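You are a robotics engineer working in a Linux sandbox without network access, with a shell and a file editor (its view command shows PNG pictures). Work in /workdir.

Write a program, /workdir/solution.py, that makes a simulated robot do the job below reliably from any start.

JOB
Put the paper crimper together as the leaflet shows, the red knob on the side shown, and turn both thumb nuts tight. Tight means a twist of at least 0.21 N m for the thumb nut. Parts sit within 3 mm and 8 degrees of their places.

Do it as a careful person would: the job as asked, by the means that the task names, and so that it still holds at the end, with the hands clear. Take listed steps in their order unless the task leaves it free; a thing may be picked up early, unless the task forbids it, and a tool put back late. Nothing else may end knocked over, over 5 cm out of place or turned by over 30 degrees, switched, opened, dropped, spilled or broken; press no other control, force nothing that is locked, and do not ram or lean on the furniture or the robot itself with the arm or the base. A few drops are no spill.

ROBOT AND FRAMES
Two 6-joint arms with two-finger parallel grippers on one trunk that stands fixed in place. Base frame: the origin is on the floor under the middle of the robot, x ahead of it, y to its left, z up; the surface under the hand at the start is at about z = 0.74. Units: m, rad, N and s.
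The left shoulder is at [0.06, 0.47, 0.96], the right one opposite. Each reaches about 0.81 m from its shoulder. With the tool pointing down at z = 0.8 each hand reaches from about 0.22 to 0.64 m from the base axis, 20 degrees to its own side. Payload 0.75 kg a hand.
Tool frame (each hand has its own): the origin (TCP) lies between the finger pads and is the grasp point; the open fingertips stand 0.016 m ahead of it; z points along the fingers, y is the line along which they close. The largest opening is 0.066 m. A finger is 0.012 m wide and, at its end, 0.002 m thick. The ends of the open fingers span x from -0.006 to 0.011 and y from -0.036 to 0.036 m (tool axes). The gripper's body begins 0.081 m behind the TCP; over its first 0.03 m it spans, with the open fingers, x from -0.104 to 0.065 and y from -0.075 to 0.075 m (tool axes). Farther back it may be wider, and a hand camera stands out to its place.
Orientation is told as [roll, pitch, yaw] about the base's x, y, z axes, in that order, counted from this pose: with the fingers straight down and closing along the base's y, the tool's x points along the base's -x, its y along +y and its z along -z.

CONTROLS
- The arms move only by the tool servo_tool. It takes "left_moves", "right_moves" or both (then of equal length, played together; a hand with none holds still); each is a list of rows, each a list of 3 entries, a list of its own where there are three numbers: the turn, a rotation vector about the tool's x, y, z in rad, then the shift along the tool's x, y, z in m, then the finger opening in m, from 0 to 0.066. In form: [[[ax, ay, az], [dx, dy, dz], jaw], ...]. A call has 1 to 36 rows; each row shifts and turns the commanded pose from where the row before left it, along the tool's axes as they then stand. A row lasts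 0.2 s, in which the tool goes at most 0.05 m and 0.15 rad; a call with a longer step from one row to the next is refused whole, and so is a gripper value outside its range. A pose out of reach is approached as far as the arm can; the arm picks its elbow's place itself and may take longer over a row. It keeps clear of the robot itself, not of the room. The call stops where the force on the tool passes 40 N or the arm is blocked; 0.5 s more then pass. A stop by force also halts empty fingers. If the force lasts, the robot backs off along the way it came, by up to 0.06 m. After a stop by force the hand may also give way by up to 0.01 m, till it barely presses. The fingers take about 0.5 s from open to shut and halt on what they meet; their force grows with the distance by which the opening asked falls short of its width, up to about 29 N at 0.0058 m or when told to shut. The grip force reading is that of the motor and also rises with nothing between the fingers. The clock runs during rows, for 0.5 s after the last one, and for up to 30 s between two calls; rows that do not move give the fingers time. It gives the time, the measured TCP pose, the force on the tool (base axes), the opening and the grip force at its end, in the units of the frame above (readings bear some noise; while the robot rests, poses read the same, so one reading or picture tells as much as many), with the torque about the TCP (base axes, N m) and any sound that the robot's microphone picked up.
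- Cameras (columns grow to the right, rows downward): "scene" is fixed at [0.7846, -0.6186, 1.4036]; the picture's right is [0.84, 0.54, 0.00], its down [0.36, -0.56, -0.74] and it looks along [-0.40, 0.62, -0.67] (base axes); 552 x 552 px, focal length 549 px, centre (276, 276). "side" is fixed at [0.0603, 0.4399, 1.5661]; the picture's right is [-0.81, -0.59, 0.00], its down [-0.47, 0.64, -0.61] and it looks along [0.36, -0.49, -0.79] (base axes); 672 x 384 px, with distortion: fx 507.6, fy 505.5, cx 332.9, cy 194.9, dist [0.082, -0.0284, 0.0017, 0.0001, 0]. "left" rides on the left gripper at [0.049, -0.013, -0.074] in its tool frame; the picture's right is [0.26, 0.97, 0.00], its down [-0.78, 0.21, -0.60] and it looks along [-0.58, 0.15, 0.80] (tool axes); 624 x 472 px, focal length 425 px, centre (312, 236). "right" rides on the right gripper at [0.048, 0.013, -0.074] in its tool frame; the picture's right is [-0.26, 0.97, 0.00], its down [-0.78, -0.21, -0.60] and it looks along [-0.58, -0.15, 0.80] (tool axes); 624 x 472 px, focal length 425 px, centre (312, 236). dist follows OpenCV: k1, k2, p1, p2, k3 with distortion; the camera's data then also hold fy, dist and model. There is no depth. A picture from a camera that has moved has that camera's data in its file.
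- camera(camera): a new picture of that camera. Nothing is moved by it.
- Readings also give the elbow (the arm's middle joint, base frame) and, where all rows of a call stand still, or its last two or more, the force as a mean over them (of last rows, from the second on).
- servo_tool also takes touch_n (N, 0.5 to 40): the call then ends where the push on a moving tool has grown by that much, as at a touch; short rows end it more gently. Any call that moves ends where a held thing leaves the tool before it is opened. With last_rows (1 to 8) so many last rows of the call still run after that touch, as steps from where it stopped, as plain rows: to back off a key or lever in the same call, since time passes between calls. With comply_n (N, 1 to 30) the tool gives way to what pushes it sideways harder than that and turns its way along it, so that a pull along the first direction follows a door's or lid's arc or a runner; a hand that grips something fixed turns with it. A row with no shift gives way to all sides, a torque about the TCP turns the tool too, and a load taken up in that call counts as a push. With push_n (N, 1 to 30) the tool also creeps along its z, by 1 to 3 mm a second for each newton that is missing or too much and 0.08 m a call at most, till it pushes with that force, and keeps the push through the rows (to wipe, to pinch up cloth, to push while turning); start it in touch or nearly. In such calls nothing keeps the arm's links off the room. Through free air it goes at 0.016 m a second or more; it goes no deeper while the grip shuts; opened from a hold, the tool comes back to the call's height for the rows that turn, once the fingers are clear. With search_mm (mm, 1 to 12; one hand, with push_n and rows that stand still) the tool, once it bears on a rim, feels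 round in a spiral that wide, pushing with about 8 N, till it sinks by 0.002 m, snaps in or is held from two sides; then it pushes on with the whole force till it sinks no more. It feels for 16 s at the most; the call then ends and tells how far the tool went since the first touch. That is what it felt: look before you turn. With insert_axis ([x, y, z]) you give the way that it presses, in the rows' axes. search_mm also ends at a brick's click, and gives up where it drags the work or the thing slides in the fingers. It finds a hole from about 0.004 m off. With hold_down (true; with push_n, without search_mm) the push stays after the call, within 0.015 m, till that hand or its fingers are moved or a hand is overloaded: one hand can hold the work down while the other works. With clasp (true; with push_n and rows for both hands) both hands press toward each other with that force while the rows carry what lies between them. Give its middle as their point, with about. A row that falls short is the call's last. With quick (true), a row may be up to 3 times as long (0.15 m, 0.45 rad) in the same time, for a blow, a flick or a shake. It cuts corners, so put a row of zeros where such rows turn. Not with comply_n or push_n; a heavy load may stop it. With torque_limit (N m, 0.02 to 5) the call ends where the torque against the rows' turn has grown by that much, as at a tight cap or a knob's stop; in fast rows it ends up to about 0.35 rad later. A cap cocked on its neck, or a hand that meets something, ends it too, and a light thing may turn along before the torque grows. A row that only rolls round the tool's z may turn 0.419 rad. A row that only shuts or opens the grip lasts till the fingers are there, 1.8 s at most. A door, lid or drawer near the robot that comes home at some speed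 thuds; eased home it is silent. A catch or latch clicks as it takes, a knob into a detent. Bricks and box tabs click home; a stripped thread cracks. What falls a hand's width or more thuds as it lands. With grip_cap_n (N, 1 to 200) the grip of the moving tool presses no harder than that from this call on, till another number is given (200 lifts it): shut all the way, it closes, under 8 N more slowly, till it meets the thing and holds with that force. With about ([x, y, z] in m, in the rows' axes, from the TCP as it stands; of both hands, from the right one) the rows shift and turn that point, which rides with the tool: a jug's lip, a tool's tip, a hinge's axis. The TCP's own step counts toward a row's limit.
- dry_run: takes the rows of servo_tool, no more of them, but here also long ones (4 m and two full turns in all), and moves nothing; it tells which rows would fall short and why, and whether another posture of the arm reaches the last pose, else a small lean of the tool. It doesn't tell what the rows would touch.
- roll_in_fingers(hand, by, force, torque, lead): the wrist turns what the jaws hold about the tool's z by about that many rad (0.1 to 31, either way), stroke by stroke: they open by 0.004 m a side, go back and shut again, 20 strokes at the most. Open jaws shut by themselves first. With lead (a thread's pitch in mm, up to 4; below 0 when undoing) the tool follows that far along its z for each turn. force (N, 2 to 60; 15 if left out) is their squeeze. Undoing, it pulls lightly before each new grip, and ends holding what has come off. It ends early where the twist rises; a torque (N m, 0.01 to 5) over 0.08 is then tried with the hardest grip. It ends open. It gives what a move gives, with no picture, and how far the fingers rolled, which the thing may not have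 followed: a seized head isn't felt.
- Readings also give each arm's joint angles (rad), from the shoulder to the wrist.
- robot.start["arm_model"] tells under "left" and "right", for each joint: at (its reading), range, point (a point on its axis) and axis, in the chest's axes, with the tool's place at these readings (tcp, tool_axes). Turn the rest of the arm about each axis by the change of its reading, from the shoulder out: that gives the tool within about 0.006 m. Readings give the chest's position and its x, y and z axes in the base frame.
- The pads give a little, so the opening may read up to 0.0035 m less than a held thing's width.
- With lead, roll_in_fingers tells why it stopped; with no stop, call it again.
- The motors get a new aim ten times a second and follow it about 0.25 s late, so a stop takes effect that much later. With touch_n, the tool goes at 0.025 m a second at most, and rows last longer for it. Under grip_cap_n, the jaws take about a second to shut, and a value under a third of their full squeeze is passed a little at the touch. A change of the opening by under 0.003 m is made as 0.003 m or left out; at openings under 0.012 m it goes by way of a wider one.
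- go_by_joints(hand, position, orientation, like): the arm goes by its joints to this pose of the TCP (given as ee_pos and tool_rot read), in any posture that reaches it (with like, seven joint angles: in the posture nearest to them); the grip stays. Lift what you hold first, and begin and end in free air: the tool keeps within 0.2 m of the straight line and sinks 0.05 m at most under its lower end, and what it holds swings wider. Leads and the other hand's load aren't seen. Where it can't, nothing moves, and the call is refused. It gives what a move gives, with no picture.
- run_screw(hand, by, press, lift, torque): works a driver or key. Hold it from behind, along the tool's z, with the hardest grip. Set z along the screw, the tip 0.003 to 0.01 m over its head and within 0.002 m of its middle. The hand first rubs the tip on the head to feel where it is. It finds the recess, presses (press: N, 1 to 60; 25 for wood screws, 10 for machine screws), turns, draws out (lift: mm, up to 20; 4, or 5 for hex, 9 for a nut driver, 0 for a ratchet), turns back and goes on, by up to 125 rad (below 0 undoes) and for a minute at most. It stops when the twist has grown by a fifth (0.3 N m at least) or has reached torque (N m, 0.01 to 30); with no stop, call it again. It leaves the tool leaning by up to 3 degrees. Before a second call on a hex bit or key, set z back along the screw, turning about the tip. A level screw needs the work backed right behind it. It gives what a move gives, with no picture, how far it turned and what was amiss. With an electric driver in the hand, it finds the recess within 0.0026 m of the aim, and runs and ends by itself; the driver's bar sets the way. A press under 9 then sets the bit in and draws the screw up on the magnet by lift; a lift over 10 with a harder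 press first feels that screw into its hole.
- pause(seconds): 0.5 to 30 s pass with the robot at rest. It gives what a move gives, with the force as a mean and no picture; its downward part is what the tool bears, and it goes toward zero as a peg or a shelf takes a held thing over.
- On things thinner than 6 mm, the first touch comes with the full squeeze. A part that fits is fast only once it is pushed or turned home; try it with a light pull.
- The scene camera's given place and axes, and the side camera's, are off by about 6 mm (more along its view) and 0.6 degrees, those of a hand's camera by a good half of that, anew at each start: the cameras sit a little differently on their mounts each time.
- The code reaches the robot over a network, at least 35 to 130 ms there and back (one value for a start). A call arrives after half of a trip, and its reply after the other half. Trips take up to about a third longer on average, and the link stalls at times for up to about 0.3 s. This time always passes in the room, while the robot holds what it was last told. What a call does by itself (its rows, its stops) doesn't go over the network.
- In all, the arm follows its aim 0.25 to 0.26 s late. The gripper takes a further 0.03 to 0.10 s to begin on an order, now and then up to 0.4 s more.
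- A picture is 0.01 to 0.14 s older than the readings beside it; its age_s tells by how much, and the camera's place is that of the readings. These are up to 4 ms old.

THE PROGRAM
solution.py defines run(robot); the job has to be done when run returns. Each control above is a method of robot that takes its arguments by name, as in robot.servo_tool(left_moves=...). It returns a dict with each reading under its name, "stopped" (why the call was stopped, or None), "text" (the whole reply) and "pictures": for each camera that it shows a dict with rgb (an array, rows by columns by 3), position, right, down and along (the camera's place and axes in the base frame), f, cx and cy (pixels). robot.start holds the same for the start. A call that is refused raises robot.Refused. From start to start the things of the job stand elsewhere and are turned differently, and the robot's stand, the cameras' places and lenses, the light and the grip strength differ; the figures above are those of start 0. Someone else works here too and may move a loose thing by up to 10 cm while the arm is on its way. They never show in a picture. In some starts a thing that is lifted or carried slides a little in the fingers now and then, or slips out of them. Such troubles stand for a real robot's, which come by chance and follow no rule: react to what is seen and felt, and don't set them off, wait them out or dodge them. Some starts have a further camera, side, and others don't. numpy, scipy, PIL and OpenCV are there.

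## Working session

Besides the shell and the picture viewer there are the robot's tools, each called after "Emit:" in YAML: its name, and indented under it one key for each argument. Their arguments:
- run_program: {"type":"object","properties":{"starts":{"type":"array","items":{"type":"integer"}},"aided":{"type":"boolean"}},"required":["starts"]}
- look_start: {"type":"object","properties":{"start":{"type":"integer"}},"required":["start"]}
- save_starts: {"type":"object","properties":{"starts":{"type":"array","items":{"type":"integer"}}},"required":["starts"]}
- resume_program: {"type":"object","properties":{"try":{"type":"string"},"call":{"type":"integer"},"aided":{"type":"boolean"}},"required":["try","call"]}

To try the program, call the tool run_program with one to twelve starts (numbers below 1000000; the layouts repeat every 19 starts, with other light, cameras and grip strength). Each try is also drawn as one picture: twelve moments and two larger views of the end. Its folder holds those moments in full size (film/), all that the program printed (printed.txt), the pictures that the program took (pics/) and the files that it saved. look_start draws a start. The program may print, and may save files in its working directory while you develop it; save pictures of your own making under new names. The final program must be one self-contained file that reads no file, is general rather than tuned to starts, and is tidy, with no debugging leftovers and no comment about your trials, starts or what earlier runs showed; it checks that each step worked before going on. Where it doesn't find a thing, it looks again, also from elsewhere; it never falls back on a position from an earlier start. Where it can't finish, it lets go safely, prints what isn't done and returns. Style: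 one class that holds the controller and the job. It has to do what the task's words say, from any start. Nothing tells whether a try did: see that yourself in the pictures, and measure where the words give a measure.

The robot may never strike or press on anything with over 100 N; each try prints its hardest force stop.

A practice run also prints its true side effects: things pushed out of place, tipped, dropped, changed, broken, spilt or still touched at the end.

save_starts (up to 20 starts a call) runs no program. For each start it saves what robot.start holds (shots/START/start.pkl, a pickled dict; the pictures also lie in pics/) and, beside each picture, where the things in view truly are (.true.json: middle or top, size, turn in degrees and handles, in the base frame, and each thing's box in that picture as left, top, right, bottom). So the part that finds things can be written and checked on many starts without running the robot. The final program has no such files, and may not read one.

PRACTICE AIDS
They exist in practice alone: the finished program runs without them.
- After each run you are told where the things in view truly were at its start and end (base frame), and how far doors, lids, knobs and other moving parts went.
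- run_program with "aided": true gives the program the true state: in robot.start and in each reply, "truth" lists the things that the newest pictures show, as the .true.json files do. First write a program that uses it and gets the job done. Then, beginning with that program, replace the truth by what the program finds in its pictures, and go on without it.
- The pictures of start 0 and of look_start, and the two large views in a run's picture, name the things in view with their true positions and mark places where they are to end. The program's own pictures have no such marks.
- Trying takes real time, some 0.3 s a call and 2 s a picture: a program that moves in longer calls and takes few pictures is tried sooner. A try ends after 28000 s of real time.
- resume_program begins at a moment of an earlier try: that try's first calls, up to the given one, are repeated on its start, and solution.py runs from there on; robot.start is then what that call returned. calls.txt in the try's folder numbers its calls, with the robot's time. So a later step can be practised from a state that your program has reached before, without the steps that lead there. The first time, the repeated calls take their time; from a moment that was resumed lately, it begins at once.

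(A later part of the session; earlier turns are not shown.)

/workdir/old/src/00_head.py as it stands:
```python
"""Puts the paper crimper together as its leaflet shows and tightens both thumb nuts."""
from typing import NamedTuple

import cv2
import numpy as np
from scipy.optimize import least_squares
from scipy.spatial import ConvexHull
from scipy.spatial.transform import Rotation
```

```bash
cd /workdir && cat src/00_head.py src/10_geom.py src/20_shape.py src/30_fit.py
```

```text
"""Puts the paper crimper together as its leaflet shows and tightens both thumb nuts.

The hand cameras find each part by its colour and fit its outline to the picture's edges. Pictures of the
fingers and of the crimper's frame calibrate the cameras and the arms. The frame is drawn to where both hands
reach it, the parts are lowered into it in the leaflet's order, and the nuts are turned until they resist.
"""
from itertools import product
from types import SimpleNamespace as Record

import cv2
import numpy as np
from scipy.linalg import block_diag
from scipy.spatial import ConvexHull
from scipy.spatial.transform import Rotation

MM = 1e-3
DEG = np.pi / 180
X, Y, Z = np.eye(3)


# Poses are 4 x 4 matrices; steps and twists are a shift followed by a rotation vector.

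def length(vector):
    return float(np.linalg.norm(vector))


def unit(vector):
    return np.asarray(vector, float) / (length(vector) + 1e-12)


def turn(vector):
    return cv2.Rodrigues(np.array(vector, float))[0]


def turn_vector(rotation):
    return Rotation.from_matrix(rotation).as_rotvec()


def pose(place=(0, 0, 0), rotation=np.eye(3)):
    result = np.eye(4)
    result[:3, 3], result[:3, :3] = place, rotation
    return result


def turned(vector):
    return pose(rotation=turn(vector))


def inv(t):
    return pose(-t[:3, :3].T @ t[:3, 3], t[:3, :3].T)


def apply(t, points):
    return np.asarray(points, float) @ t[:3, :3].T + t[:3, 3]


def skew(v):
    return np.array([[0, -v[2], v[1]], [v[2], 0, -v[0]], [-v[1], v[0], 0.0]])


def screw(twist):
    """The pose reached by following a twist for unit time."""
    angle, k = max(length(twist[3:]), 1e-4), skew(twist[3:])
    sweep = np.eye(3) + (1 - np.cos(angle)) / angle**2 * k + (angle - np.sin(angle)) / angle**3 * k @ k
    return pose(sweep @ twist[:3], turn(twist[3:]))


def unscrew(t):
    """The twist that leads to a pose."""
    spin = turn_vector(t[:3, :3])
    sweep = np.array([screw(np.r_[axis, spin])[:3, 3] for axis in (X, Y, Z)]).T
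    return np.r_[np.linalg.solve(sweep, t[:3, 3]), spin]


def adjoint(t):
    """Carries a twist from the axes of a pose into the axes that the pose is given in."""
    r = t[:3, :3]
    return np.block([[r, skew(t[:3, 3]) @ r], [np.zeros((3, 3)), r]])


def difference(a, b):
    """The step, in the common axes, that leads from pose a to pose b."""
    return np.r_[b[:3, 3] - a[:3, 3], turn_vector(b[:3, :3] @ a[:3, :3].T)]


def displaced(t, step):
    return pose(t[:3, 3] + step[:3], turn(step[3:]) @ t[:3, :3])


def lifted(t, height):
    return pose(height * Z) @ t


def line(a, b, shift, angle):
    """Poses after a up to b, at most the given shift and angle apart."""
    step = difference(a, b)
    count = int(max(length(step[:3]) / shift, length(step[3:]) / angle)) + 1
    return [displaced(a, step * (k + 1) / count) for k in range(count)]


def spread(shift_mm, turn_deg):
    """The square root of a pose's covariance with independent axes."""
    return np.diag(np.r_[np.broadcast_to(shift_mm, 3) * MM, np.broadcast_to(turn_deg, 3) * DEG])


def root(covariance):
    sizes, axes = np.linalg.eigh(covariance)
    return axes * np.sqrt(np.maximum(sizes, 1e-14))


# A solid is a set of convex pieces, each given by its corners in mm, and the rims of its holes.

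def box(xs, ys, zs):
    return np.array(list(product(xs, ys, zs)), float)


def ring(radius, z, x=0.0, y=0.0, sides=24):
    angle = (np.arange(sides) + 0.5) * 2 * np.pi / sides
    return np.c_[x + radius * np.cos(angle), y + radius * np.sin(angle), np.full(sides, z)]


def lathe(profile, x=0.0, y=0.0, sides=24):
    """A body of revolution about z, from (radius, z) pairs."""
    return np.vstack([ring(radius, z, x, y, sides) for radius, z in profile])


def rounded_box(xs, ys, zs, radius):
    steps = np.array([0, 30, 60, 90]) * DEG
    ball = np.array([(np.cos(u) * np.cos(v), np.sin(u) * np.cos(v), np.sin(v)) for u in steps for v in steps])
    corners = box(xs, ys, zs)
    return np.vstack([c + np.sign(c - corners.mean(0)) * radius * (ball - 1) for c in corners])


def solid(pieces, rims=()):
    """Works out the faces, the edges (ends, both normals, sharpness), points on them (skin) and inside (core)."""
    pieces = [np.asarray(piece, float) * MM for piece in pieces]
    planes, starts, edges = [], [], []
    for points in pieces:
        hull = ConvexHull(points)
        faces, face = np.unique(hull.equations.round(6) + 0.0, axis=0, return_inverse=True)
        starts.append(sum(map(len, planes)))
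        planes.append(faces)
        for (i, k), j in np.ndenumerate(hull.neighbors):
            if j > i and face[i] != face[j]:
                n, m = faces[face[i], :3], faces[face[j], :3]
                edges.append(np.r_[points[np.delete(hull.simplices[i], k)].ravel(), n, m, n @ m < 0.8])
    for points, normal in rims:
        edges += [np.r_[a * MM, b * MM, normal, normal, 1] for a, b in zip(points, np.roll(points, 1, axis=0))]
    shape = Record(pieces=pieces, corners=np.vstack(pieces), planes=np.vstack(planes), starts=np.array(starts))
    edges = np.array(edges)
    a, b, n, m, _ = np.split(edges, [3, 6, 9, 12], axis=1)
    before, beside, beyond = (distance(shape, (a + b) / 2 + 0.05 * MM * way) < 0 for way in (n - m, m - n, n + m))
    seam = (np.abs((n * m).sum(1)) < 1e-5) & (before != beside) & ~beyond
    shape.edges = edges[~seam]
    skin = np.vstack([np.linspace(p, q, int(length(q - p) / (3 * MM)) + 2) for p, q in zip(a, b)])
    shape.skin = skin[np.unique(np.round(skin / (2.5 * MM)), axis=0, return_index=True)[1]]
    shape.bounds = np.array([shape.corners.min(0), shape.corners.max(0)])
    cloud = np.random.default_rng(0).uniform(*shape.bounds, (1000, 3))
    shape.core = cloud[distance(shape, cloud) < 0]
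    shape.middle, shape.radius = shape.bounds.mean(0), length(np.diff(shape.bounds, axis=0)) / 2
    return shape


def distance(shape, points):
    """A lower bound of each point's distance from a solid, negative inside it."""
    heights = points @ shape.planes[:, :3].T + shape.planes[:, 3]
    return np.maximum.reduceat(heights, shape.starts, axis=1).min(axis=1)


def gap(first, at_first, second, at_second, far=30 * MM):
    """About how far two solids are apart, up to a limit."""
    least, carry = far, inv(at_first) @ at_second
    if length(apply(carry, second.middle) - first.middle) > first.radius + second.radius + far:
        return far
    for shape, points in ((first, apply(carry, second.skin)), (second, apply(inv(carry), first.skin))):
        points = points[((points > shape.bounds[0] - far) & (points < shape.bounds[1] + far)).all(axis=1)]
        if len(points):
            least = min(least, distance(shape, points).min())
    return least


def clearance(things, points):
    """Each point's distance from the nearest of the boxes that bound some (solid, pose) pairs."""
    offsets = [np.abs(apply(inv(where), points) - shape.middle) - (shape.bounds[1] - shape.middle)
               for shape, where in things]
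    return np.linalg.norm(np.maximum(offsets, 0), axis=2).min(axis=0)


def hides(shape, eye, points, margin):
    """Which points a solid, grown by the margin, hides from the eye."""
    height = (shape.planes[:, :3] @ eye + shape.planes[:, 3] - margin).astype(np.float32)
    rate = ((points - eye) @ shape.planes[:, :3].T).astype(np.float32)
    rate[rate == 0] = 1e-12
    share = -height / rate
    enter = np.maximum.reduceat(np.where(rate < 0, share, 0), shape.starts, axis=1)
    leave = np.minimum.reduceat(np.where(rate > 0, share, 1), shape.starts, axis=1)
    return (enter < leave).any(axis=1)


def outline(shape, eye, spacing):
    """Points, an angle apart, on the edges that face the eye, and those edges' directions."""
    a, b, n, m, sharp = np.split(shape.edges, [3, 6, 9, 12], axis=1)
    first, second = ((eye - a) * n).sum(1) > 0, ((eye - a) * m).sum(1) > 0
    shown = (first != second) | (first & (sharp[:, 0] > 0))
    a, b = a[shown], b[shown]
    to_a, to_b = ((p - eye) / np.linalg.norm(p - eye, axis=1, keepdims=True) for p in (a, b))
    ends = np.r_[0, np.cumsum(np.linalg.norm(to_a - to_b, axis=1) + 1e-9)]
    at = np.interp(np.arange(spacing / 2, ends[-1], spacing), ends, np.arange(len(ends)))
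    index = at.astype(int)
    along = (b - a)[index]
    return a[index] + (at - index)[:, None] * along, along / np.linalg.norm(along, axis=1, keepdims=True)


# A view is a picture with its camera's pose and the (solid, pose) screens that may stand in the way.

EDGE_WAYS = 8


def make_view(picture):
    rgb = np.ascontiguousarray(picture["rgb"])
    axes = Rotation.from_matrix(np.c_[picture["right"], picture["down"], picture["along"]]).as_matrix()
    return Record(rgb=rgb, size=np.array(rgb.shape[1::-1]), focal=float(picture["f"]), maps={}, screens=[],
                  centre=np.array([picture["cx"], picture["cy"]]) - 0.5, camera=pose(picture["position"], axes),
                  tone=cv2.GaussianBlur(np.sqrt(rgb.astype(np.float32) + 12), (0, 0), 0.7))


def project(view, points):
    """The pixels of points in the camera's axes."""
    return points[:, :2] / np.maximum(points[:, 2:], 1e-3) * view.focal + view.centre


def cast(view, pixels, height):
    """Where the rays of pixels meet a level plane."""
    rays = np.c_[(pixels - view.centre) / view.focal, np.ones(len(pixels))] @ view.camera[:3, :3].T
    return view.camera[:3, 3] + rays * (height - view.camera[2, 3]) / np.minimum(rays[:, 2:], -1e-3)


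def in_sight(view, where, points, shapes=()):
    """Which points at a pose lie in the picture, with neither a screen nor a solid at that pose before them."""
    eye, seen = view.camera[:3, 3], apply(inv(view.camera) @ where, points)
    pixels = project(view, seen)
    keep = (seen[:, 2] > 0.02) & ((pixels >= 3) & (pixels < view.size - 4)).all(axis=1)
    screens = [(shape, where, -0.12 * MM) for shape in shapes] + [(*screen, 0.7 * MM) for screen in view.screens]
    for screen, at, margin in screens:
        if keep.any():
            keep[keep] = ~hides(screen, apply(inv(at), eye), apply(inv(at) @ where, points[keep]), margin)
    return keep


def visible_outline(view, shape, where, spacing):
    points, along = outline(shape, apply(inv(where), view.camera[:3, 3]), spacing / view.focal)
    keep = in_sight(view, where, points, [shape])
    return points[keep], along[keep]


def linearise(view, where, points, along):
    """The pixels of edge points, the edges' normals, and how a twist in the solid's axes moves the pixels."""
    to_camera = inv(view.camera) @ where
    p = apply(to_camera, points)
    change = np.zeros((len(p), 2, 3))
    change[:, 0, 0] = change[:, 1, 1] = 1
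    change[:, :, 2] = -p[:, :2] / p[:, 2:]
    change = (change * view.focal / p[:, 2:, None]) @ to_camera[:3, :3]
    tangent = np.einsum("nij,nj->ni", change, along)
    normals = tangent[:, ::-1] * [1, -1] / (np.linalg.norm(tangent, axis=1, keepdims=True) + 1e-9)
    return project(view, p), normals, np.concatenate([change, np.cross(points[:, None], change)], axis=2)


def edge_map(view, blur):
    """For each direction of an edge, how much more of it there is near each pixel than round about."""
    if not view.maps:
        gx, gy = (cv2.Sobel(view.tone, -1, k, 1 - k, scale=1 / 8) for k in (1, 0))
        xx, yy, xy = (cv2.GaussianBlur(cv2.transform(m, np.ones((1, 3))), (0, 0), 0.8)
                      for m in (gx * gx, gy * gy, gx * gy))
        power, heading = cv2.cartToPolar(xx - yy, 2 * xy)
        view.maps[0] = [power / (power + 0.25**2) * np.exp(3 * (np.cos(heading - 2 * np.pi * k / EDGE_WAYS) - 1))
                        for k in range(EDGE_WAYS)]
    if blur not in view.maps:
        kernel = np.ones((blur | 1, blur | 1), np.uint8)
        near = [cv2.GaussianBlur(cv2.dilate(m, kernel), (0, 0), blur / 2) for m in view.maps[0]]
        view.maps[blur] = np.array([100 * m - 60 * cv2.blur(m, (6 * blur + 9,) * 2) for m in near], np.int8)
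    return view.maps[blur]


def nearest_edges(view, pixels, normals, sigma):
    """The offset along each normal to the likeliest edge, and that edge's strength from 0 to 1."""
    offsets = np.arange(-np.ceil(2.5 * sigma) - 2, np.ceil(2.5 * sigma) + 2.1, 0.5)
    probes = pixels[:, None] + offsets[None, :, None] * normals[:, None]
    across = normals[:, None, ::-1] * [1, -1]
    profile = sum(cv2.remap(view.tone, (probes + k * across).astype(np.float32), None, cv2.INTER_LINEAR,
                            borderMode=cv2.BORDER_REPLICATE) for k in (-1.5, 0, 1.5)) / 3
    slope = np.linalg.norm(profile[:, 2:] - profile[:, :-2], axis=2)
    left, middle, right = slope[:, :-2], slope[:, 1:-1], slope[:, 2:]
    strength = np.where((middle > left) & (middle >= right), middle**2 / (middle**2 + 0.2**2), 0)
    place = offsets[2:-2] + 0.25 * (right - left) / np.maximum(2 * middle - left - right, 1e-6)
    liking = strength * (1 + 0.3 * np.minimum(middle, 2)) * np.exp(-0.5 * (offsets[2:-2] / sigma) ** 2)
    best = np.arange(len(pixels)), liking.argmax(axis=1)
    return np.where(strength[best] > 0, place[best], 0), strength[best]


def likely_starts(view, shape, guess, basis, spacing, keep):
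    """Samples poses round the guess and returns the few whose outline meets the most edges."""
    points, along = visible_outline(view, shape, guess, spacing)
    if not len(points):
        return [np.zeros(6)]
    stride = len(points) // 220 + 1
    pixels, normals, change = linearise(view, guess, points[::stride], along[::stride])
    way = np.round(np.arctan2(normals[:, 1], normals[:, 0]) / np.pi * EDGE_WAYS).astype(int) % EDGE_WAYS
    moves = change @ basis
    sizes, axes = np.linalg.eigh(np.einsum("nik,nil->kl", moves, moves) / len(moves))
    sizes = np.sqrt(np.maximum(sizes, 1e-12))

    def ranked(samples, blur):
        at = (pixels[:, :, None] + 0.5 + moves @ samples.T).astype(np.int32)
        u, v = np.clip(at[:, 0], 0, view.size[0] - 1), np.clip(at[:, 1], 0, view.size[1] - 1)
        score = (edge_map(view, blur)[way[:, None], v, u] * ((u == at[:, 0]) & (v == at[:, 1]))).mean(axis=0)
        return samples[np.argsort(0.3 * (samples**2).sum(1) - score)]

    random = np.random.default_rng(0)
    samples = np.vstack([np.zeros(6), 1.2 * random.normal(size=(2000, 6))])
    for blur in [b for b in (10, 5) if sizes[-1] > 2.5 * b] + [2, 2]:
        best = ranked(samples, blur)[:50]
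        jitter = random.normal(size=(1000, 6)) * np.minimum(0.6, 0.6 * blur / sizes)
        samples = np.vstack([best, np.tile(best, (20, 1)) + jitter @ axes.T])
    starts = []
    for sample in ranked(samples, 2)[:300]:
        if len(starts) < keep and all(length((sample - other) @ axes * sizes) > 3.5 for other in starts):
            starts.append(sample)
    return starts


def refine(view, shape, guess, basis, spacing, x):
    """Draws a solid's outline onto the nearest edges by robust least squares."""
    for round_, sigma in enumerate((2.5, 2.0, 1.5, 1.2, 1.0, 0.8, 0.8)):
        where = guess @ screw(basis @ x)
        if round_ in (0, 3):
            points, along = visible_outline(view, shape, where, spacing)
        if len(points) < 10:
            return Record(pose=guess, match=0.0, count=0, merit=0.0, twist=np.zeros(6), doubt=basis @ basis.T)
        pixels, normals, change = linearise(view, where, points, along)
        gaps, strengths = nearest_edges(view, pixels, normals, sigma)
        rows = np.einsum("ni,nij->nj", normals, change) @ basis
        step = np.zeros(6)
        for _ in range(3):
            weight = 0.25 * strengths / (1 + ((gaps - rows @ step) / (0.7 * sigma)) ** 2) ** 2
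            information = rows.T @ (rows * weight[:, None]) + np.eye(6)
            step = np.linalg.solve(information, rows.T @ (weight * gaps) - x)
        x = x + step
    match = np.mean(np.minimum(strengths / 0.6, 1) * np.exp(-0.5 * ((gaps - rows @ step) / 0.8) ** 2))
    return Record(pose=guess @ screw(basis @ x), match=match, count=len(gaps), merit=match - 0.002 * x @ x,
                  twist=basis @ x, doubt=basis @ np.linalg.inv(information) @ basis.T)


def fit(view, shape, guess, basis, spacing=3.0, tries=3):
    """The pose of a solid that best explains a view; the basis spans the guess's likely error, in its own axes.

    The result's match is the share of the outline that lies on edges, its doubt the covariance of its twist.
    """
    starts = likely_starts(view, shape, guess, basis, spacing, tries)
    return max((refine(view, shape, guess, basis, spacing, x) for x in starts), key=lambda found: found.merit)
```

```bash
cd /workdir && cat src/35_colour.py src/40_parts.py src/50_kin.py src/60_arm.py
```

```text
# Colours are told relative to the green of the mat, which takes out the camera's cast.

def mat_green(views):
    rgb = np.vstack([view.rgb[::4, ::4].reshape(-1, 3) for view in views]) + 8.0
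    return np.median(rgb[rgb[:, 0] < 0.82 * rgb[:, 1]], axis=0)


def colour_masks(view, green, over_mat):
    level = np.log((cv2.GaussianBlur(view.rgb, (0, 0), 0.7) + np.float32(8)) / green)
    light, red, blue = level[..., 1], level[..., 0] - level[..., 1], level[..., 2] - level[..., 1]
    unlike_table = over_mat | (blue < 0.04) | (light > 0.3)
    return {"green": (red < 0.14) & (np.abs(blue) < 0.1) & (light > -0.7),
            "blue": (blue > 0.11) & (red < np.where(light > 0.3, 0.36, 0.2)),
            "pale": (red > 0.17) & (red < 0.58) & (np.abs(blue) < 0.21) & (light > -1) & unlike_table,
            "wood": (red > 0.35 - 0.3 * blue) & (red < 0.62 - 0.5 * blue) & (blue < -0.13) & (blue > -0.7),
            "yellow": (blue < -0.35) & (red < 0.3 - 0.35 * blue),
            "orange": (blue < -0.25) & (red > 0.62 - 0.15 * blue),
            "red": (red > 0.9) & (blue > -0.25)}


def silhouette(view, shape, where, size=None, corner=0, scale=1):
    """A solid's mask in the picture, or in a window of it that is shrunk by a scale."""
    mask = np.zeros((view.size if size is None else size)[::-1], np.uint8)
    for piece in shape.pieces:
        points = apply(inv(view.camera) @ where, piece)
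        if (points[:, 2] > 3 * MM).sum() > 2:
            pixels = (project(view, points[points[:, 2] > 3 * MM]) - corner + 0.5) / scale - 0.5
            cv2.fillConvexPoly(mask, cv2.convexHull(np.round(16 * pixels).astype(np.int32)), 1, cv2.LINE_8, 4)
    return mask


def grown(mask, pixels):
    return cv2.dilate(mask.astype(np.uint8), np.ones((2 * pixels + 1,) * 2, np.uint8)) > 0


def shrunk(mask, pixels):
    return ~grown(~mask, pixels)


def coloured(view, sort):
    return np.any([view.colours[colour] for colour in sort.colours], axis=0)


def rated_fit(view, sort, guess, slack):
    """A fit, also rated by how much of it is shown and by how far its colours fill that, but not its surround."""
    found, colour = fit(view, sort.shape, guess, slack, spacing=2.0), coloured(view, sort)
    inside = silhouette(view, sort.shape, found.pose) > 0
    about = grown(inside, 3 + int(0.12 * np.sqrt(inside.sum()))) & ~grown(inside, 2) & view.unscreened
    shown = in_sight(view, found.pose, sort.shape.core)
    u, v = project(view, apply(inv(view.camera) @ found.pose, sort.shape.core[shown])).round().astype(int).T
    found.fill, halo = (hits.sum() / (len(hits) + 5) for hits in (colour[v, u], colour[about]))
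    found.shown, found.good = shown.mean(), found.match > 0.5 and 1.5 * found.match + found.fill - halo > 1.4
    found.merit += found.fill - halo + 0.4 * found.shown
    return found


def slide_to_votes(view, votes, shape, where):
    """Slides a solid level to where its silhouette gathers the most votes; gives their number and the pose."""
    corners = project(view, apply(inv(view.camera) @ where, shape.corners))
    span = min(np.ptp(corners, axis=0).max(), 900)
    scale = int(span / 45) + 1
    size = np.minimum(np.ptp(corners, axis=0), span) // scale + 6
    corner, size, play = (corners.min(axis=0) - 3 * scale).astype(int), size.astype(int), int(0.3 * span / scale)
    stamp = silhouette(view, shape, where, size, corner, scale)
    stamp = 1.4 * stamp - 0.4 * grown(stamp, 2)
    shift = np.c_[np.eye(2), play * scale - corner]
    window = cv2.warpAffine(votes, shift, tuple(((size + 2 * play) * scale).tolist()), flags=cv2.INTER_NEAREST)
    window = cv2.resize(window, None, fx=1 / scale, fy=1 / scale, interpolation=cv2.INTER_AREA)
    _, most, _, at = cv2.minMaxLoc(cv2.matchTemplate(window + 0.3 * np.abs(window), stamp.astype(np.float32),
                                                     cv2.TM_CCORR))
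    origin = project(view, apply(inv(view.camera), where[None, :3, 3])) + (np.array(at) - play) * scale
    return most * scale**2, pose(cast(view, origin, where[2, 3])[0], where[:3, :3])


# The crimper's frame has its origin on the mat under the rollers' axis, x away from the robot and y along
# the rollers. Every other part has its origin in its middle and lies, when in place, along those axes.

def frame_solid():
    pieces = [rounded_box((-80, 45), (-75, 75), (0, 14.2), 4.2)]
    for side in (1, -1):
        ys = side * 52, side * 64
        pieces.append(box((-6.35, 6.35), ys, (14.2, 34)))
        for half in (1, -1):
            cheek = half * 6.35, half * 26
            pieces += [box(cheek, ys, (14.2, 34)),
                       np.vstack([box(cheek, ys, (34, 91)), box((half * 8.35, half * 26), ys, (94,))])]
        pieces += [lathe([(2.9, 94), (2.9, 114.5), (0.8, 117)], -17 * side, 58 * side, 16),
                   lathe([(7, 14.2), (7, 41.1)], -54, 30 * side),
                   lathe([(2.85, 41.1), (2.85, 49.3), (1.5, 51.1)], -54, 30 * side, 16)]
    return solid(pieces)


def plate_solid(x, y, z, hole_x, hole_y):
    rims = [(ring(3.6, face * z, side * hole_x, side * hole_y), face * Z) for side in (1, -1) for face in (1, -1)]
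    return solid([box((-x, x), (-y, y), (-z, z))], rims)


def roller_solid(knob):
    profiles = [[(15.15, -45), (15.15, 45)], [(8, 45), (8, 51)], [(8, -45), (8, -51)], [(6, 51), (6, 72)],
                [(6, -51), (6, -86 if knob else -72)]]
    if knob:
        profiles.append([(19.6, -86), (21, -87.4), (21, -100.6), (19.6, -102)])
    return solid([lathe(profile)[:, [0, 2, 1]] for profile in profiles])


def block_solid(z):
    flanges = [box((-10.9, 10.9), (6.55 * side, 10.45 * side), (3.1 - z, z - 3.1)) for side in (1, -1)]
    return solid([box((-6, 6), (-6.55, 6.55), (-z, z))] + flanges)


def nut_solid():
    return solid([lathe([(14.1, -3.7), (14.1, 7.5)], sides=12), lathe([(7, -7.5), (7, -3.7)], sides=12)],
                 [(ring(3.2, 7.5 * face), face * Z) for face in (1, -1)])


def finger_pieces(side):
    waist = box((-19, 18.4), (4.8, 23.9), (-34,))
    pieces = [np.vstack([box((-1.5, 8.5), (0, 1.55), (16,)), waist]),
              np.vstack([waist, box((-28, 29), (6, 26), (-48, -58)), box((-20, 20), (7, 26), (-72,))])]
    return [piece * [1, side, 1] for piece in pieces]


FRAME = frame_solid()
YARD = solid([box((-50, 50), (-125, 95), (0, 60))])
FINGERS = {side: solid(finger_pieces(side)) for side in (1, -1)}
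PALM = solid([box((-24, 24), (-75, 75), (-98, -72)), box((20, 65), (-24, 24), (-90, -68)),
              box((-114, -35), (-27, 27), (-135, -94)), box((-38, 25), (-30, 30), (-220, -85))])
OPEN, MAT_TOP, TABLE_TOP, FEET = 0.066, 0.749, 0.74, 0.9 * MM
CRADLE = solid([box((-13, 13), (-5, 5), (-16, 6))] + [box((6.5 * s, 13 * s), (-5, 5), (6, 16)) for s in (1, -1)])


def hand_solids(tool, opening):
    return [(PALM, tool)] + [(FINGERS[side], tool @ pose(side * opening / 2 * Y)) for side in (1, -1)]


def sort_of(name, shape, colours, lies, yaws, slack, anchor=(0, 0, 0), **more):
    """A sort of thing. It may lie with any (tilt, clearance over the ground) at any yaw, give or take the slack.

    The anchor is the middle of its first colour. Twins are the turns that make no difference to it. It is let go
    a drop above its seat, and held aside of it for a look at the frame. Left at one of its tilts, it falls upright.
    """
    lies = [(turn(yaw * DEG * Z) @ turn(np.multiply(tilt, DEG)), height * MM) for tilt, height in lies for yaw in yaws]
    return Record(name=name, shape=shape, colours=colours, lies=lies, slack=slack, anchor=np.multiply(anchor, MM),
                  **{"drop": 0, "aside": 0, "tilts": [FLAT], "spare_grips": [], **more})


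def grips(axis, point, width, depth, leans, skews=(0,), pinch=3.5):
    """Tool poses in a part's axes that close along an axis, with the fingertips a depth past a point."""
    return [Record(width=width * MM, cost=10 * (skew_ * DEG) ** 2,
                   tool=pose(np.multiply(point, MM), turn(lean * DEG * axis) @ np.c_[np.cross(way, -Z), way, -Z])
                   @ turned(skew_ * DEG * X) @ pose(np.array([-pinch, 0, depth - 16]) * MM))
            for way in (axis, -axis) for lean in leans for skew_ in skews]


def turns(axis, count):
    return [turned(2 * np.pi * k / count * axis) for k in range(count)]


def roller_sort(name, knob, colours, lies, yaws, anchor):
    return sort_of(name, roller_solid(knob), colours, lies, yaws, spread(3, (2, 0, 3)), anchor,
                   grips=grips(X, (0, 0, 0), 30.3, 7, (0, -8, 8, -16, 16)),
                   twins=[a @ b for a in turns(Y, 45) for b in turns(Z, 1 if knob else 2)])


def plate_sort(name, colour, aside, x, *sizes):
    return sort_of(name, plate_solid(x, *sizes), [colour], [(FLAT, 6), (FLAT, 0)], range(0, 180, 10), spread(3, 4),
                   grips=grips(X, (0, 0, 0), 2 * x, 4, range(-20, 21, 5), (0, -5, 5, -10, 10)), twins=turns(Z, 2),
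                   aside=aside * MM)


def block_sort(name, colour, z):
    leans = range(-90, 90, 5)
    return sort_of(name, block_solid(z), [colour], [(FLAT, 0), ((0, 90, 0), 0), ((90, 0, 0), 0)], range(0, 180, 15),
                   spread(1.2, 6), grips=grips(Y, (0, 0, 0), 20.9, 1.5, leans), drop=5.5 * MM,
                   spare_grips=grips(X, (0, 8.5, 0), 21.8, 4, leans) + grips(X, (0, -8.5, 0), 21.8, 4, leans),
                   twins=[a @ b for a in turns(X, 2) for b in turns(Z, 2)],
                   tilts=[FLAT, (15, 0, 0), (-15, 0, 0), (0, 20, 0), (0, -20, 0)])


FLAT = (0, 0, 0)
STAND = sort_of("frame", FRAME, ["blue"], [(FLAT, 0)], range(0, 360, 12), spread(6, (3, 3, 5)), (-10, 0, 25),
                grips=[grip for y in (58, -58) for axis, x, width in ((X, 0, 52), (Y, -16, 12))
                       for grip in grips(axis, (x, y, 50), width, 6, range(-40, 41, 4))])
REST = sort_of("cradle", CRADLE, ["wood"], [(FLAT, 0)], [0], spread(1.5, 1))
KNOB_ROLLER = roller_sort("knob roller", True, ["red", "pale"], [(FLAT, 7), ((-2.5, 0, 0), 0)], range(0, 360, 8),
                          (0, -94, 0))
PLAIN_ROLLER = roller_sort("plain roller", False, ["pale"], [(FLAT, 13), (FLAT, 0)], range(0, 180, 8), (0, 0, 0))
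BRIDGE = plate_sort("bridge", "yellow", 55, 26, 70, 4.5, -17, 58)
FEED_PLATE = plate_sort("feed plate", "wood", 0, 20.9, 45, 4.8, 0, 30)
BRASS = block_sort("brass block", "yellow", 9.25)
NYLON = block_sort("nylon block", "pale", 7.8)
NUT = sort_of("thumb nut", nut_solid(), ["orange"], [(FLAT, 0)], [0], spread(1.5, (2, 2, 10)),
              grips=grips(Y, (0, 0, 0), 27.3, 0.5, (0, -10, 10, -20, 20)), twins=turns(Z, 12))

# The leaflet's steps: the sort of part, the side of the hand, the part's seat in the frame and the height at
# which it first meets a pin, a slot or a stud (mm).
LEAFLET = [(FEED_PLATE, 1, (-54, 0, 45.9), 55.9), (KNOB_ROLLER, -1, (0, 0, 40), 102),
           (BRASS, 1, (0, 58, 55.3), 103.3), (BRASS, -1, (0, -58, 55.3), 103.3), (PLAIN_ROLLER, -1, (0, 0, 70.6), 102),
           (NYLON, 1, (0, 58, 84.4), 101.8), (NYLON, -1, (0, -58, 84.4), 101.8), (BRIDGE, 1, (0, 0, 98.5), 121.5),
           (NUT, 1, (-17, 58, 115.3), 124.5), (NUT, -1, (17, -58, 115.3), 124.5)]
THREAD = 5 * MM  # how far a nut screws down from there

# Where the left hand waits, and where it looks from: x, y, z, yaw and pitch. The right one is its mirror image.
HOME = np.array([0.24, 0.42, 1.0])
STATIONS = [(0.24, 0.34, 0.98, 0, 0), (0.24, 0.10, 0.98, 0, 0), (0.36, 0.17, 0.95, -40, -8), (0.42, 0.40, 0.97, -80, 0),
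            (0.45, 0.24, 0.96, -100, 8)]


# Both arms have the same chain: waist, shoulder, elbow, forearm roll, wrist pitch and wrist roll.

UPPER_ARM = np.array([0.05955, 0, 0.3])
FOREARM, HAND_LENGTH = 0.3, 0.1997
ELBOW_STRAIGHT = np.arctan2(UPPER_ARM[0], UPPER_ARM[2])
JOINT_RANGE = np.array([[-2.9, -1.7, ELBOW_STRAIGHT + 0.28, -1.6, 0.3, -2.9], [2.9, 1.15, 2.9, 1.6, 2.12, 2.9]])
REACH = 0.598
TRUNK_EDGE = 0.188, 0.848  # x and z
DOWN = np.diag([-1.0, 1, -1])
ROLL = np.eye(6)[5]


def forward(shoulder, q):
    """The tool's pose at given joint angles."""
    waist = turn(q[0] * Z)
    forearm = waist @ turn((q[1] + q[2]) * Y)
    tool = forearm @ turn(q[3] * Z) @ turn(q[4] * Y) @ turn(q[5] * Z)
    elbow = shoulder + waist @ turn(q[1] * Y) @ UPPER_ARM
    return pose(elbow + FOREARM * forearm[:, 2] + HAND_LENGTH * tool[:, 2], tool)


def backward(shoulder, tool):
    """The joint angles for a tool pose; beyond reach, those of the stretched arm pointing that way."""
    wrist, upper = tool[:3, 3] - HAND_LENGTH * tool[:3, 2] - shoulder, length(UPPER_ARM)
    bend = np.arccos(np.clip((wrist @ wrist - upper**2 - FOREARM**2) / (2 * upper * FOREARM), -1, 1))
    waist = np.arctan2(wrist[1], wrist[0])
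    dip = np.arctan2(length(wrist[:2]), wrist[2]) - np.arctan2(FOREARM * np.sin(bend), upper + FOREARM * np.cos(bend))
    m = (turn(waist * Z) @ turn((dip + bend) * Y)).T @ tool[:3, :3]
    return np.array([waist, dip - ELBOW_STRAIGHT, bend + ELBOW_STRAIGHT, np.arctan2(m[1, 2], m[0, 2]),
                     np.arccos(np.clip(m[2, 2], -1, 1)), np.arctan2(m[2, 1], -m[2, 0])])


def joint_lag(q, way):
    """How far the soft joints rest from their aim: a sag, less a band of friction against their way."""
    stretch = length(UPPER_ARM) * np.sin(q[1] + ELBOW_STRAIGHT) + FOREARM * np.sin(q[1] + q[2])
    sag, friction = np.array([0, 69 * stretch - 8, 7, 0, 0, 0]), np.array([3, 31 * stretch + 5, 7, 2, 3, 3])
    return (sag - way * friction) * 1e-3


def derivative(function, x, step=1e-4):
    """How a pose moves, in the common axes, with each entry of its argument."""
    here = function(x)
    return np.array([difference(here, function(x + step * e)) / step for e in np.eye(len(x))]).T


class CrimperAssembly:
    """Controls both arms and does the job."""

    # How far an arm's errors (joint offsets, shoulder shift) may stray from one picture to the next.
    DRIFT = np.array([0.8e-3] * 6 + [0.35 * MM] * 3)
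    HOVER = 0.06  # how far short of a grip the hand stops to look
    STROKE = 2.05  # how far the wrist rolls each way with a nut
    TIGHT = 0.34  # the twist to be read at a tight nut: what is asked for, with the wrist's friction and a margin

    def __init__(self, robot):
        self.robot = robot
        self.errors = np.zeros(21)  # joint offsets and shoulder shift of each arm; the frame's x, y and yaw
        self.doubt = np.diag(np.r_[([0.02] * 3 + [0.035] * 3 + [3 * MM] * 3) * 2, 0, 0, 0] ** 2)
        self.arms = {side: Record(name=name, side=side, shoulder=np.array([0.06, 0.47 * side, 0.96]),
                                  share=slice(first, first + 9), jaw=OPEN, held=None, parked=False)
                     for name, side, first in (("left", 1, 0), ("right", -1, 9))}
        self.parts = [Record(sort=sort, arm=self.arms[side], seat=pose(np.multiply(seat, MM)), entry=entry * MM,
                             pose=None, seated=False, tight=False) for sort, side, seat, entry in LEAFLET]
        self.crimper, self.cradles, self.mat, self.spot, self.frame_lost = FRAME, [], None, None, False
        self.read(robot.start)
        for arm in self.arms.values():
            arm.mount = inv(self.tool(arm)) @ make_view(robot.start["pictures"][arm.name]).camera

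    # Moving the arms

    def read(self, reply):
        for arm in self.arms.values():
            rotation = Rotation.from_euler("xyz", reply[f"{arm.name}_tool_rot"]).as_matrix() @ DOWN
            arm.q = backward(arm.shoulder, pose(reply[f"{arm.name}_ee_pos"], rotation))
            arm.opening, arm.twist = reply[f"{arm.name}_opening"], -rotation[:, 2] @ reply[f"{arm.name}_wrist_torque"]
        return reply

    def tool(self, arm, q=None, errors=None):
        """The tool's true pose, now or at other joint readings."""
        errors = (self.errors if errors is None else errors)[arm.share]
        return forward(arm.shoulder + errors[6:], (arm.q if q is None else q) + errors[:6])

    def joints(self, arm, tool):
        """The joint readings at which the tool truly has a pose."""
        errors = self.errors[arm.share]
        return backward(arm.shoulder + errors[6:], tool) - errors[:6]

    def jump(self, arm, tool):
        """Goes to a pose by the robot's own planner, which also settles where the arm is told to be."""
        angles = Rotation.from_matrix(tool[:3, :3] @ DOWN).as_euler("xyz")
        self.read(self.robot.go_by_joints(hand=arm.name, position=tool[:3, 3].tolist(), orientation=angles.tolist()))
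        self.rebase(arm, backward(arm.shoulder, tool), exactly=True)

    def rebase(self, arm, aim, exactly):
        """Notes where the robot now has an arm aimed."""
        arm.aim, arm.told, arm.way, arm.in_step = aim, forward(arm.shoulder, aim), np.zeros(6), exactly

    def drive(self, arm, aims, rest=0, **options):
        """Plays a list of joint aims and says whether the arm went through with them."""
        rows, arm.parked = [], False
        for aim in aims:
            for after in line(arm.told, forward(arm.shoulder, aim), 0.048, 0.145):
                step = inv(arm.told) @ after
                spin, shift = turn_vector(step[:3, :3]).round(3), step[:3, 3].round(4)
                rows.append([spin.tolist(), shift.tolist(), arm.jaw])
                arm.told = arm.told @ pose(shift, turn(spin))
            arm.aim = aim
        rows += [[[0, 0, 0], [0, 0, 0], arm.jaw]] * rest
        for first in range(0, len(rows), 36):
            reply = self.read(self.robot.servo_tool(**{f"{arm.name}_moves": rows[first:first + 36]}, **options))
            if reply["stopped"] or "out of reach" in reply["text"]:
                self.rebase(arm, arm.q - joint_lag(arm.q, 0), exactly=False)
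                return False
        return True

    def follow(self, arm, course, trust=0.0, **options):
        """Leads the joints through a list of readings, aiming past each joint's sag and friction.

        A joint that keeps its way is trusted to keep its present lag, up to a limit off the usual one.
        """
        lag, last, aims = arm.q - arm.aim, arm.q, []
        trusted = np.clip(lag - joint_lag(arm.q, arm.way), -trust, trust)
        for q in course:
            moved = np.abs(q - last) > 0.002
            way = np.where(moved, np.sign(q - last), arm.way)
            trusted[way != arm.way] = 0
            lag = np.where(moved, joint_lag(q, way) + trusted, lag)
            arm.way, last = way, np.where(moved, q, last)
            aims.append(q - lag)
        return self.drive(arm, aims, **options)

    def relax(self, arm):
        """Takes back whatever force the arm puts on the things it touches."""
        arm.way = np.zeros(6)
        return self.drive(arm, [arm.q - joint_lag(arm.q, arm.way)])

    def glide(self, arm, goal, speed=0.06):
        """Moves the tool along a straight line."""
        course = [self.joints(arm, tool) for tool in line(self.tool(arm), goal, 0.2 * speed, 0.08)]
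        return self.follow(arm, course)

    def joint_step(self, arm, step, shoulder):
        """The change of the joints for a small step; if the shoulder is to rest, the wrist gives a little instead."""
        weights = np.r_[np.full(3, 1 / (0.3 * MM)), np.full(3, 1 / 0.006)]
        slopes = weights[:, None] * derivative(lambda q: self.tool(arm, q), arm.q) * [1, shoulder, 1, 1, 1, 1]
        return np.linalg.solve(slopes.T @ slopes + np.eye(6) / 0.02**2, slopes.T @ (weights * step))

    def nudge(self, arm, step):
        """Makes a small step, if possible without reversing the shoulder through its wide friction."""
        change = self.joint_step(arm, step, shoulder=True)
        if -0.012 < change[1] * arm.way[1] < 0:
            change = self.joint_step(arm, step, shoulder=False)
        return self.follow(arm, [arm.q + change], trust=0.012)

    def settle(self, arm, goal, within, tries=6):
        """Nudges the tool until it is within a distance of a pose sideways, and nearly so in height and turn."""
        for _ in range(tries):
            error = difference(self.tool(arm), goal)
            if length(error[:2]) < within and abs(error[2]) < within + 0.7 * MM and length(error[3:]) < 1.2 * DEG:
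                return True
            self.nudge(arm, 0.8 * error)
        return False
```

```bash
cd /workdir && cat src/70_see.py src/75_find.py src/80_plan.py
```

```text
    # Calibrating the cameras and the arms

    def snap(self, arm):
        view = make_view(self.robot.camera(camera=arm.name)["pictures"][arm.name])
        view.arm, view.q, view.opening = arm, arm.q, arm.opening
        return view

    def orient(self, view, things=()):
        """Gives a view the best known pose of its camera, with the fingers and other things as screens."""
        view.tool = self.tool(view.arm, view.q)
        view.camera = view.tool @ view.arm.mount
        view.screens = hand_solids(view.tool, view.opening)[1:] + list(things)
        view.unscreened = ~grown(sum(silhouette(view, *screen) for screen in view.screens), 2)
        return view

    def look(self, arm):
        return self.tint(self.orient(self.snap(arm)))

    def tint(self, view):
        grid = np.mgrid[:view.size[0]:4, :view.size[1]:4].T + 1.5
        inside = self.inside_mat(cast(view, grid.reshape(-1, 2), MAT_TOP)).reshape(grid.shape[:2])
        view.colours = colour_masks(view, view.arm.green, cv2.resize(inside, view.size.tolist()) > 0)
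        return view

    def calibrate_camera(self, arm, views):
        """Finds the camera's cast, and from its pictures of the open fingers where it truly sits on the hand."""
        fingers = solid([piece + side * views[0].opening / 2 / MM * Y for side in (1, -1)
                         for piece in finger_pieces(side)])
        twists = []
        for view in views:
            view.camera, view.screens = arm.mount, []
            twists.append(fit(view, fingers, np.eye(4), adjoint(arm.mount) @ spread(4.5, 0.3), tries=6).twist)
        arm.mount, arm.green = screw(-np.median(twists, axis=0)) @ arm.mount, mat_green(views)

    def frame(self, errors=None):
        x, y, yaw = (self.errors if errors is None else errors)[18:]
        return pose((x, y, MAT_TOP + FEET), turn(yaw * Z))

    def place_frame(self, where, shift, angle):
        """Takes the frame to stand at a pose, give or take a further shift and angle."""
        self.errors[18:] = *where[:2, 3], np.arctan2(where[1, 0], where[0, 0])
        self.doubt[18:, 18:] += np.diag([shift, shift, angle]) ** 2

    def landmark(self, view):
        """Screens a view for sighting the frame; gives the frame's solid, joined by its parts if they hide it."""
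        others = self.loose() + self.load(view.arm, self.tool(view.arm, view.q))[3:]
        self.orient(view, others + self.seated())
        if len(visible_outline(view, FRAME, self.frame(), 3.0)[0]) > 100:
            return FRAME
        self.orient(view, others + [thing for thing in self.seated() if thing[0] is NUT.shape])
        return self.crimper

    def sight_frame(self, view, near=None, least=0.55):
        """Fits the frame in a view, if given near a pose, and lets the fit correct the arm's errors and its place."""
        def seen(errors):
            return inv(self.tool(view.arm, view.q, errors) @ view.arm.mount) @ self.frame(errors)

        back, doubt, share = inv(seen(self.errors)), self.doubt.copy(), view.arm.share
        doubt[share, share] += np.diag(self.DRIFT**2)
        slopes = derivative(lambda errors: back @ seen(errors), self.errors)
        expected = slopes @ doubt @ slopes.T
        shape, basis = self.landmark(view), root(expected)
        if near is None:
            found = fit(view, shape, self.frame(), basis, tries=5)
        else:
            start = np.linalg.solve(basis, unscrew(inv(self.frame()) @ near))
            found = refine(view, shape, self.frame(), basis, 3.0, start)
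        if found.match < least or found.count < 70:
            return None
        gain = doubt @ slopes.T @ np.linalg.inv(expected)
        self.errors = self.errors + gain @ found.twist
        self.doubt = doubt - gain @ (expected - found.doubt) @ gain.T
        return found

    def find_frame(self, views):
        """Finds the frame in one hand's views, near its last place or else by its colour, and sights it in them all."""
        views = sorted(views, key=lambda view: -self.tint(self.orient(view)).colours["blue"].sum())
        if not any(self.sight_frame(view, least=0.75) for view in views[:3]):
            colours = STAND.colours + [colour for part in self.parts if part.seated for colour in part.sort.colours]
            sort = Record(**{**vars(STAND), "shape": self.crimper, "colours": colours})
            finds = [(found, view) for view in views for found in self.search(self.orient(view), sort, 0.4)]
            found, best = max(finds, key=lambda pair: pair[0].match, default=(None, None))
            if found is None or found.match < 0.72:
                return False
            self.place_frame(found.pose, 0.1, 0.5)
            if not self.sight_frame(best, near=found.pose):
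                return False
        for view in views:
            self.sight_frame(view)
        return True

    # Finding the parts

    def map_mat(self, views):
        """Takes the mat's extent from where its green lies in the views."""
        pixels = (np.argwhere(shrunk(self.tint(self.orient(view)).colours["green"], 1).T) for view in views)
        points = np.vstack([cast(view, green, MAT_TOP) for view, green in zip(views, pixels)])
        cells = np.histogram2d(*points.T[:2], bins=(500, 1000), range=((0, 1), (-1, 1)))[0] > 0
        patches = cv2.findContours(np.uint8(grown(shrunk(cells, 2), 2)), cv2.RETR_EXTERNAL, cv2.CHAIN_APPROX_NONE)[0]
        (x, y), size, angle = cv2.minAreaRect(np.float32(max(patches, key=cv2.contourArea)[:, 0, ::-1] + 0.5))
        self.mat = Record(pose=pose((2 * MM * x, 2 * MM * y - 1, MAT_TOP), turn(angle * DEG * Z)),
                          half=(np.array(size) + 0.5) * MM)

    def inside_mat(self, points):
        """How far points are inside the mat's edge, seen from above."""
        if self.mat is None:
            return np.zeros(points.shape[:-1])
        return (self.mat.half - np.abs(apply(inv(self.mat.pose), points)[..., :2])).min(axis=-1)

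    def height(self, shape, where):
        """How far a solid is above the mat or the table."""
        points = apply(where, shape.skin)
        return (points[:, 2] - np.where(self.inside_mat(points) > 0, MAT_TOP, TABLE_TOP)).min()

    def seated(self, but=None):
        return [(part.sort.shape, self.frame() @ part.seat) for part in self.parts if part.seated and part is not but]

    def loose(self, but=None):
        parts = [(part.sort.shape, part.pose) for part in self.parts if part.pose is not None and part is not but]
        return parts + [(CRADLE, where) for where in self.cradles]

    def things(self, but=None):
        """The (solid, pose) of everything on the table."""
        return [(FRAME, self.frame())] + self.seated(but) + self.loose(but)

    def lies(self, sort, place):
        """The ways in which a thing may lie at a place; a block may also lean on the mat's edge."""
        if sort not in (BRASS, NYLON) or abs(self.inside_mat(place)) > 0.02:
            return sort.lies
        inward = [self.inside_mat(place + MM * way) - self.inside_mat(place - MM * way) for way in (X, Y, Z)]
        axis = unit(np.cross(inward, Z))
        return [(turn(tilt * DEG * axis) @ rotation, 0) for rotation, _ in sort.lies for tilt in (0, 20, 38)]

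    def search(self, view, sort, shown):
        """The things of a sort of which a view shows at least a share."""
        votes, finds = np.where(coloured(view, sort), np.float32(1), np.float32(-1)) * view.unscreened, []
        blobs = grown(shrunk(view.colours[sort.colours[0]] & (votes > 0), 1), 1)
        _, _, stats, middles = cv2.connectedComponentsWithStats(np.uint8(blobs))
        for area, middle in zip(stats[1:, 4], middles[1:]):
            place = cast(view, middle[None], MAT_TOP + 0.015)[0]
            sizes = np.sort(np.ptp(sort.shape.corners, axis=0)) * view.focal / length(place - view.camera[:3, 3])
            if not 0.25 * sizes[0] * sizes[1] < area < 4 * sizes[1] * sizes[2] or self.inside_mat(place) < -0.045:
                continue
            guesses = []
            for rotation, clearance in self.lies(sort, place):
                where = pose(place, rotation)
                for _ in range(2):
                    level = apply(where, sort.anchor)[2] - self.height(sort.shape, where) + clearance
                    where = pose(cast(view, middle[None], level)[0] - rotation @ sort.anchor, rotation)
                guesses.append(slide_to_votes(view, votes, sort.shape, where))
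            guesses.sort(key=lambda guess: -guess[0])
            fits = [rated_fit(view, sort, where, sort.slack) for _, where in guesses[:6]]
            finds.append(max(fits, key=lambda found: found.merit))
        return [found for found in finds if found.good and found.shown > shown]

    def distinct(self, views, sort, shown):
        """The poses, best first, of the things of a sort that the views show beside those already known."""
        finds, poses = [], []
        for view in views:
            finds += self.search(self.tint(self.orient(view, self.things())), sort, shown)
        for found in finds:
            found.backing = sum(other.merit for other in finds if length((other.pose - found.pose)[:3, 3]) < 0.01)
        for found in sorted(finds, key=lambda found: -found.merit - 0.3 * found.backing):
            if all(length(found.pose[:2, 3] - other[:2, 3]) > 0.016 for other in poses):
                poses.append(found.pose)
        return poses

    def spot_parts(self, views, shown):
        """Looks in views for the parts whose place is not known; of a pair, the left hand gets the left one."""
        for sort in (KNOB_ROLLER, PLAIN_ROLLER, BRIDGE, FEED_PLATE, NUT, BRASS, NYLON):
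            lost = [part for part in self.parts if part.sort is sort and part.pose is None and not part.seated]
            if lost:
                poses = sorted(self.distinct(views, sort, shown)[:len(lost)], key=lambda where: -where[1, 3])
                for part, where in zip(lost, poses):
                    part.pose = where

    def spot_cradles(self, views, shown):
        self.cradles += [where for where in self.distinct(views, REST, shown) if self.inside_mat(where[:3, 3]) > 0.015
                         and all(gap(CRADLE, where, *thing) > 0 for thing in self.things()
                                 if thing[0] not in (KNOB_ROLLER.shape, PLAIN_ROLLER.shape))]

    # Planning grips and ways

    def reaches(self, arm, tool):
        """Whether a tool pose is within the joints' range, with the hand clear of the robot's trunk."""
        q = self.joints(arm, tool)
        hand = np.vstack([apply(where, shape.skin) for shape, where in hand_solids(tool, 0.04)])
        return ((JOINT_RANGE[0] < q) & (q < JOINT_RANGE[1])).all() and (hand[:, ::2] > TRUNK_EDGE).any(axis=1).all()

    def room(self, solids, things):
        """The least gap between some solids and the things or the ground, which they may come nearer to."""
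        return min(min([self.height(*one) + 3 * MM] + [gap(*one, *other) for other in things]) for one in solids)

    def strain(self, arm, tools):
        """What speaks against each of some tool poses: leaning, stretching and turning away from the present."""
        lean = np.arccos(np.clip(-tools[:, 2, 2], -1, 1))
        stretch = np.linalg.norm(tools[:, :3, 3] - HAND_LENGTH * tools[:, :3, 2] - arm.shoulder, axis=1)
        cost = lean**2 + 30 * np.maximum(stretch - 0.555, 0) ** 2 - 0.004 * tools[:, :3, 0] @ self.tool(arm)[:3, 0]
        return np.where((stretch < REACH - 0.004) & (lean < 50 * DEG), cost, np.inf)

    def easiest(self, arm, tools, opening, things, wanted, hover, extra=0):
        """The cost and the index of the best tool pose that the arm reaches with room for the hand."""
        costs, best = self.strain(arm, tools) + extra, (np.inf, None)
        for index in np.argsort(costs)[:40]:
            if costs[index] >= best[0]:
                break
            if all(self.reaches(arm, tools[index] @ pose(-back * Z)) for back in (0, hover)):
                room = self.room(hand_solids(tools[index], opening), things)
                cost = costs[index] + 60 * max(wanted - room, 0)
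                if room > wanted - 5 * MM and cost < best[0]:
                    best = cost, index
        return best

    def endings(self, part, goals):
        """All the poses in which a part meets some goals, and the cost of being left tilted in each."""
        goals, twins = np.reshape(goals, (-1, 4, 4)), np.array(part.sort.twins)
        return (goals[:, None] @ twins).reshape(-1, 4, 4), np.repeat(2.5 * (1 - goals[:, 2, 2]), len(twins))

    def plan(self, arm, part, goals, choice, stay=0.0):
        """The best of a choice of grips by which an arm can take a part and bring it to one of the goals.

        Stay is the price of turning the hand from where it is.
        """
        twins, things, best = np.array(part.sort.twins), self.things(but=part), Record(cost=np.inf)
        starts, (ends, tilts) = part.pose @ twins, self.endings(part, goals)
        bounds = [self.strain(arm, starts @ grip.tool).min() + grip.cost
                  + (self.strain(arm, ends @ grip.tool) + tilts).min(initial=np.inf) for grip in choice]
        for bound, grip in sorted(zip(bounds, choice), key=lambda pair: pair[0]):
            if bound >= best.cost:
                break
            tools = starts @ grip.tool
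            turning = stay * np.linalg.norm(tools[:, :3, :3] - self.tool(arm)[:3, :3], axis=(1, 2))
            taking, start = self.easiest(arm, tools, grip.width + 8 * MM, things, 5 * MM, self.HOVER, turning)
            if start is None:
                continue
            leaving, end = self.easiest(arm, ends @ grip.tool, grip.width + 6 * MM, things, 3.5 * MM, 0.02, tilts)
            if taking + leaving + grip.cost < best.cost:
                best = Record(cost=taking + leaving + grip.cost, arm=arm, grip=grip, start=starts[start], end=ends[end],
                              twin=twins[end % len(twins)], tool=tools[start])
        return best if best.cost < np.inf else None

    def frame_way(self):
        """The frame all along its way to the work spot, and the room that a hand needs beside the crimper there."""
        way = [self.frame()] + line(self.frame(), self.spot, 0.02, 0.1)
        return [(FRAME, where) for where in way] + [(YARD, self.spot)]

    def berths(self, arm, part):
        """Poses in which an arm may leave a part on the mat: handy for its own arm, or else to pass it on to that."""
        shape, chosen = part.sort.shape, []
        places = np.mgrid[0.25:0.7:0.015, -0.42:0.42:0.015, MAT_TOP + 0.01:1].reshape(3, -1).T
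        own, other = (np.linalg.norm((places - one.shoulder)[:, :2], axis=1) for one in (part.arm, arm))
        room = np.minimum(self.inside_mat(places) + 0.012, clearance(self.things(but=part), places)) - shape.radius
        handy = (clearance(self.frame_way(), places) > shape.radius + 0.028) & (own < 0.56)
        costs = np.maximum(other, 0.52) + np.maximum(own, 0.52) + 0.1 * own + 5 * np.maximum(0.025 - room, 0)
        if arm is part.arm:
            costs += np.where(handy, 0.3 * np.linalg.norm(places - self.spot[:3, 3], axis=1), np.inf)
        costs += np.where((room < 0.012) | (own < 0.28), np.inf, 0.04 * ~handy)
        while len(chosen) < 3 and costs.min() < np.inf:
            chosen.append(places[costs.argmin(), :2])
            costs[np.linalg.norm(places[:, :2] - chosen[-1], axis=1) < 0.025] = np.inf
        rotations = [turn(yaw * DEG * Z) @ turn(np.multiply(tilt, DEG))
                     for yaw in range(0, 360, 15) for tilt in part.sort.tilts]
        return [pose((*place, MAT_TOP + 1.5 * MM - (shape.corners @ rotation[2]).min()), rotation)
                for place in chosen for rotation in rotations]

    def within_reach(self, arm, tool):
        """A tool pose, drawn level toward the shoulder as far as the arm needs."""
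        wrist = tool[:3, 3] - HAND_LENGTH * tool[:3, 2] - arm.shoulder
        excess = length(wrist[:2]) - np.sqrt((REACH - 0.006) ** 2 - wrist[2] ** 2)
        return pose(-max(excess, 0) * unit(wrist * [1, 1, 0])) @ tool

    def travel(self, arm, goal):
        """Takes the hand and what it holds to a pose, no higher than it must to pass over everything."""
        if not arm.in_step:
            self.jump(arm, arm.told)
        start, things = self.tool(arm), self.things()
        for level in np.arange(0.82, 0.96, 0.015):
            first, last = (self.within_reach(arm, lifted(tool, max(level - tool[2, 3], 0))) for tool in (start, goal))
            a, b = self.joints(arm, first), self.joints(arm, last)
            across = np.linspace(a, b, int(max(np.abs(b - a).max() / 0.11, length((last - first)[:3, 3]) / 0.03)) + 2)
            if all(self.room(self.load(arm, self.tool(arm, q)), things) > 16 * MM for q in across):
                break
        up, down = ([self.joints(arm, tool) for tool in line(*ends, 0.02, 0.1)]
                    for ends in ((start, first), (last, goal)))
        return self.follow(arm, up + list(across[1:]) + down)

    def park(self, arm):
        if not arm.parked:
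            self.travel(arm, pose(HOME * [1, arm.side, 1], DOWN))
            arm.jaw = OPEN
            self.jump(arm, pose(HOME * [1, arm.side, 1], DOWN))
            arm.parked = True

    def make_way(self, arm):
        self.park(self.arms[-arm.side])

    def load(self, arm, tool):
        """The solids of a hand at a pose and of what it holds."""
        held = [(arm.held.part.sort.shape, tool @ arm.held.pose)] if arm.held else []
        return hand_solids(tool, max(arm.opening, arm.jaw)) + held
```

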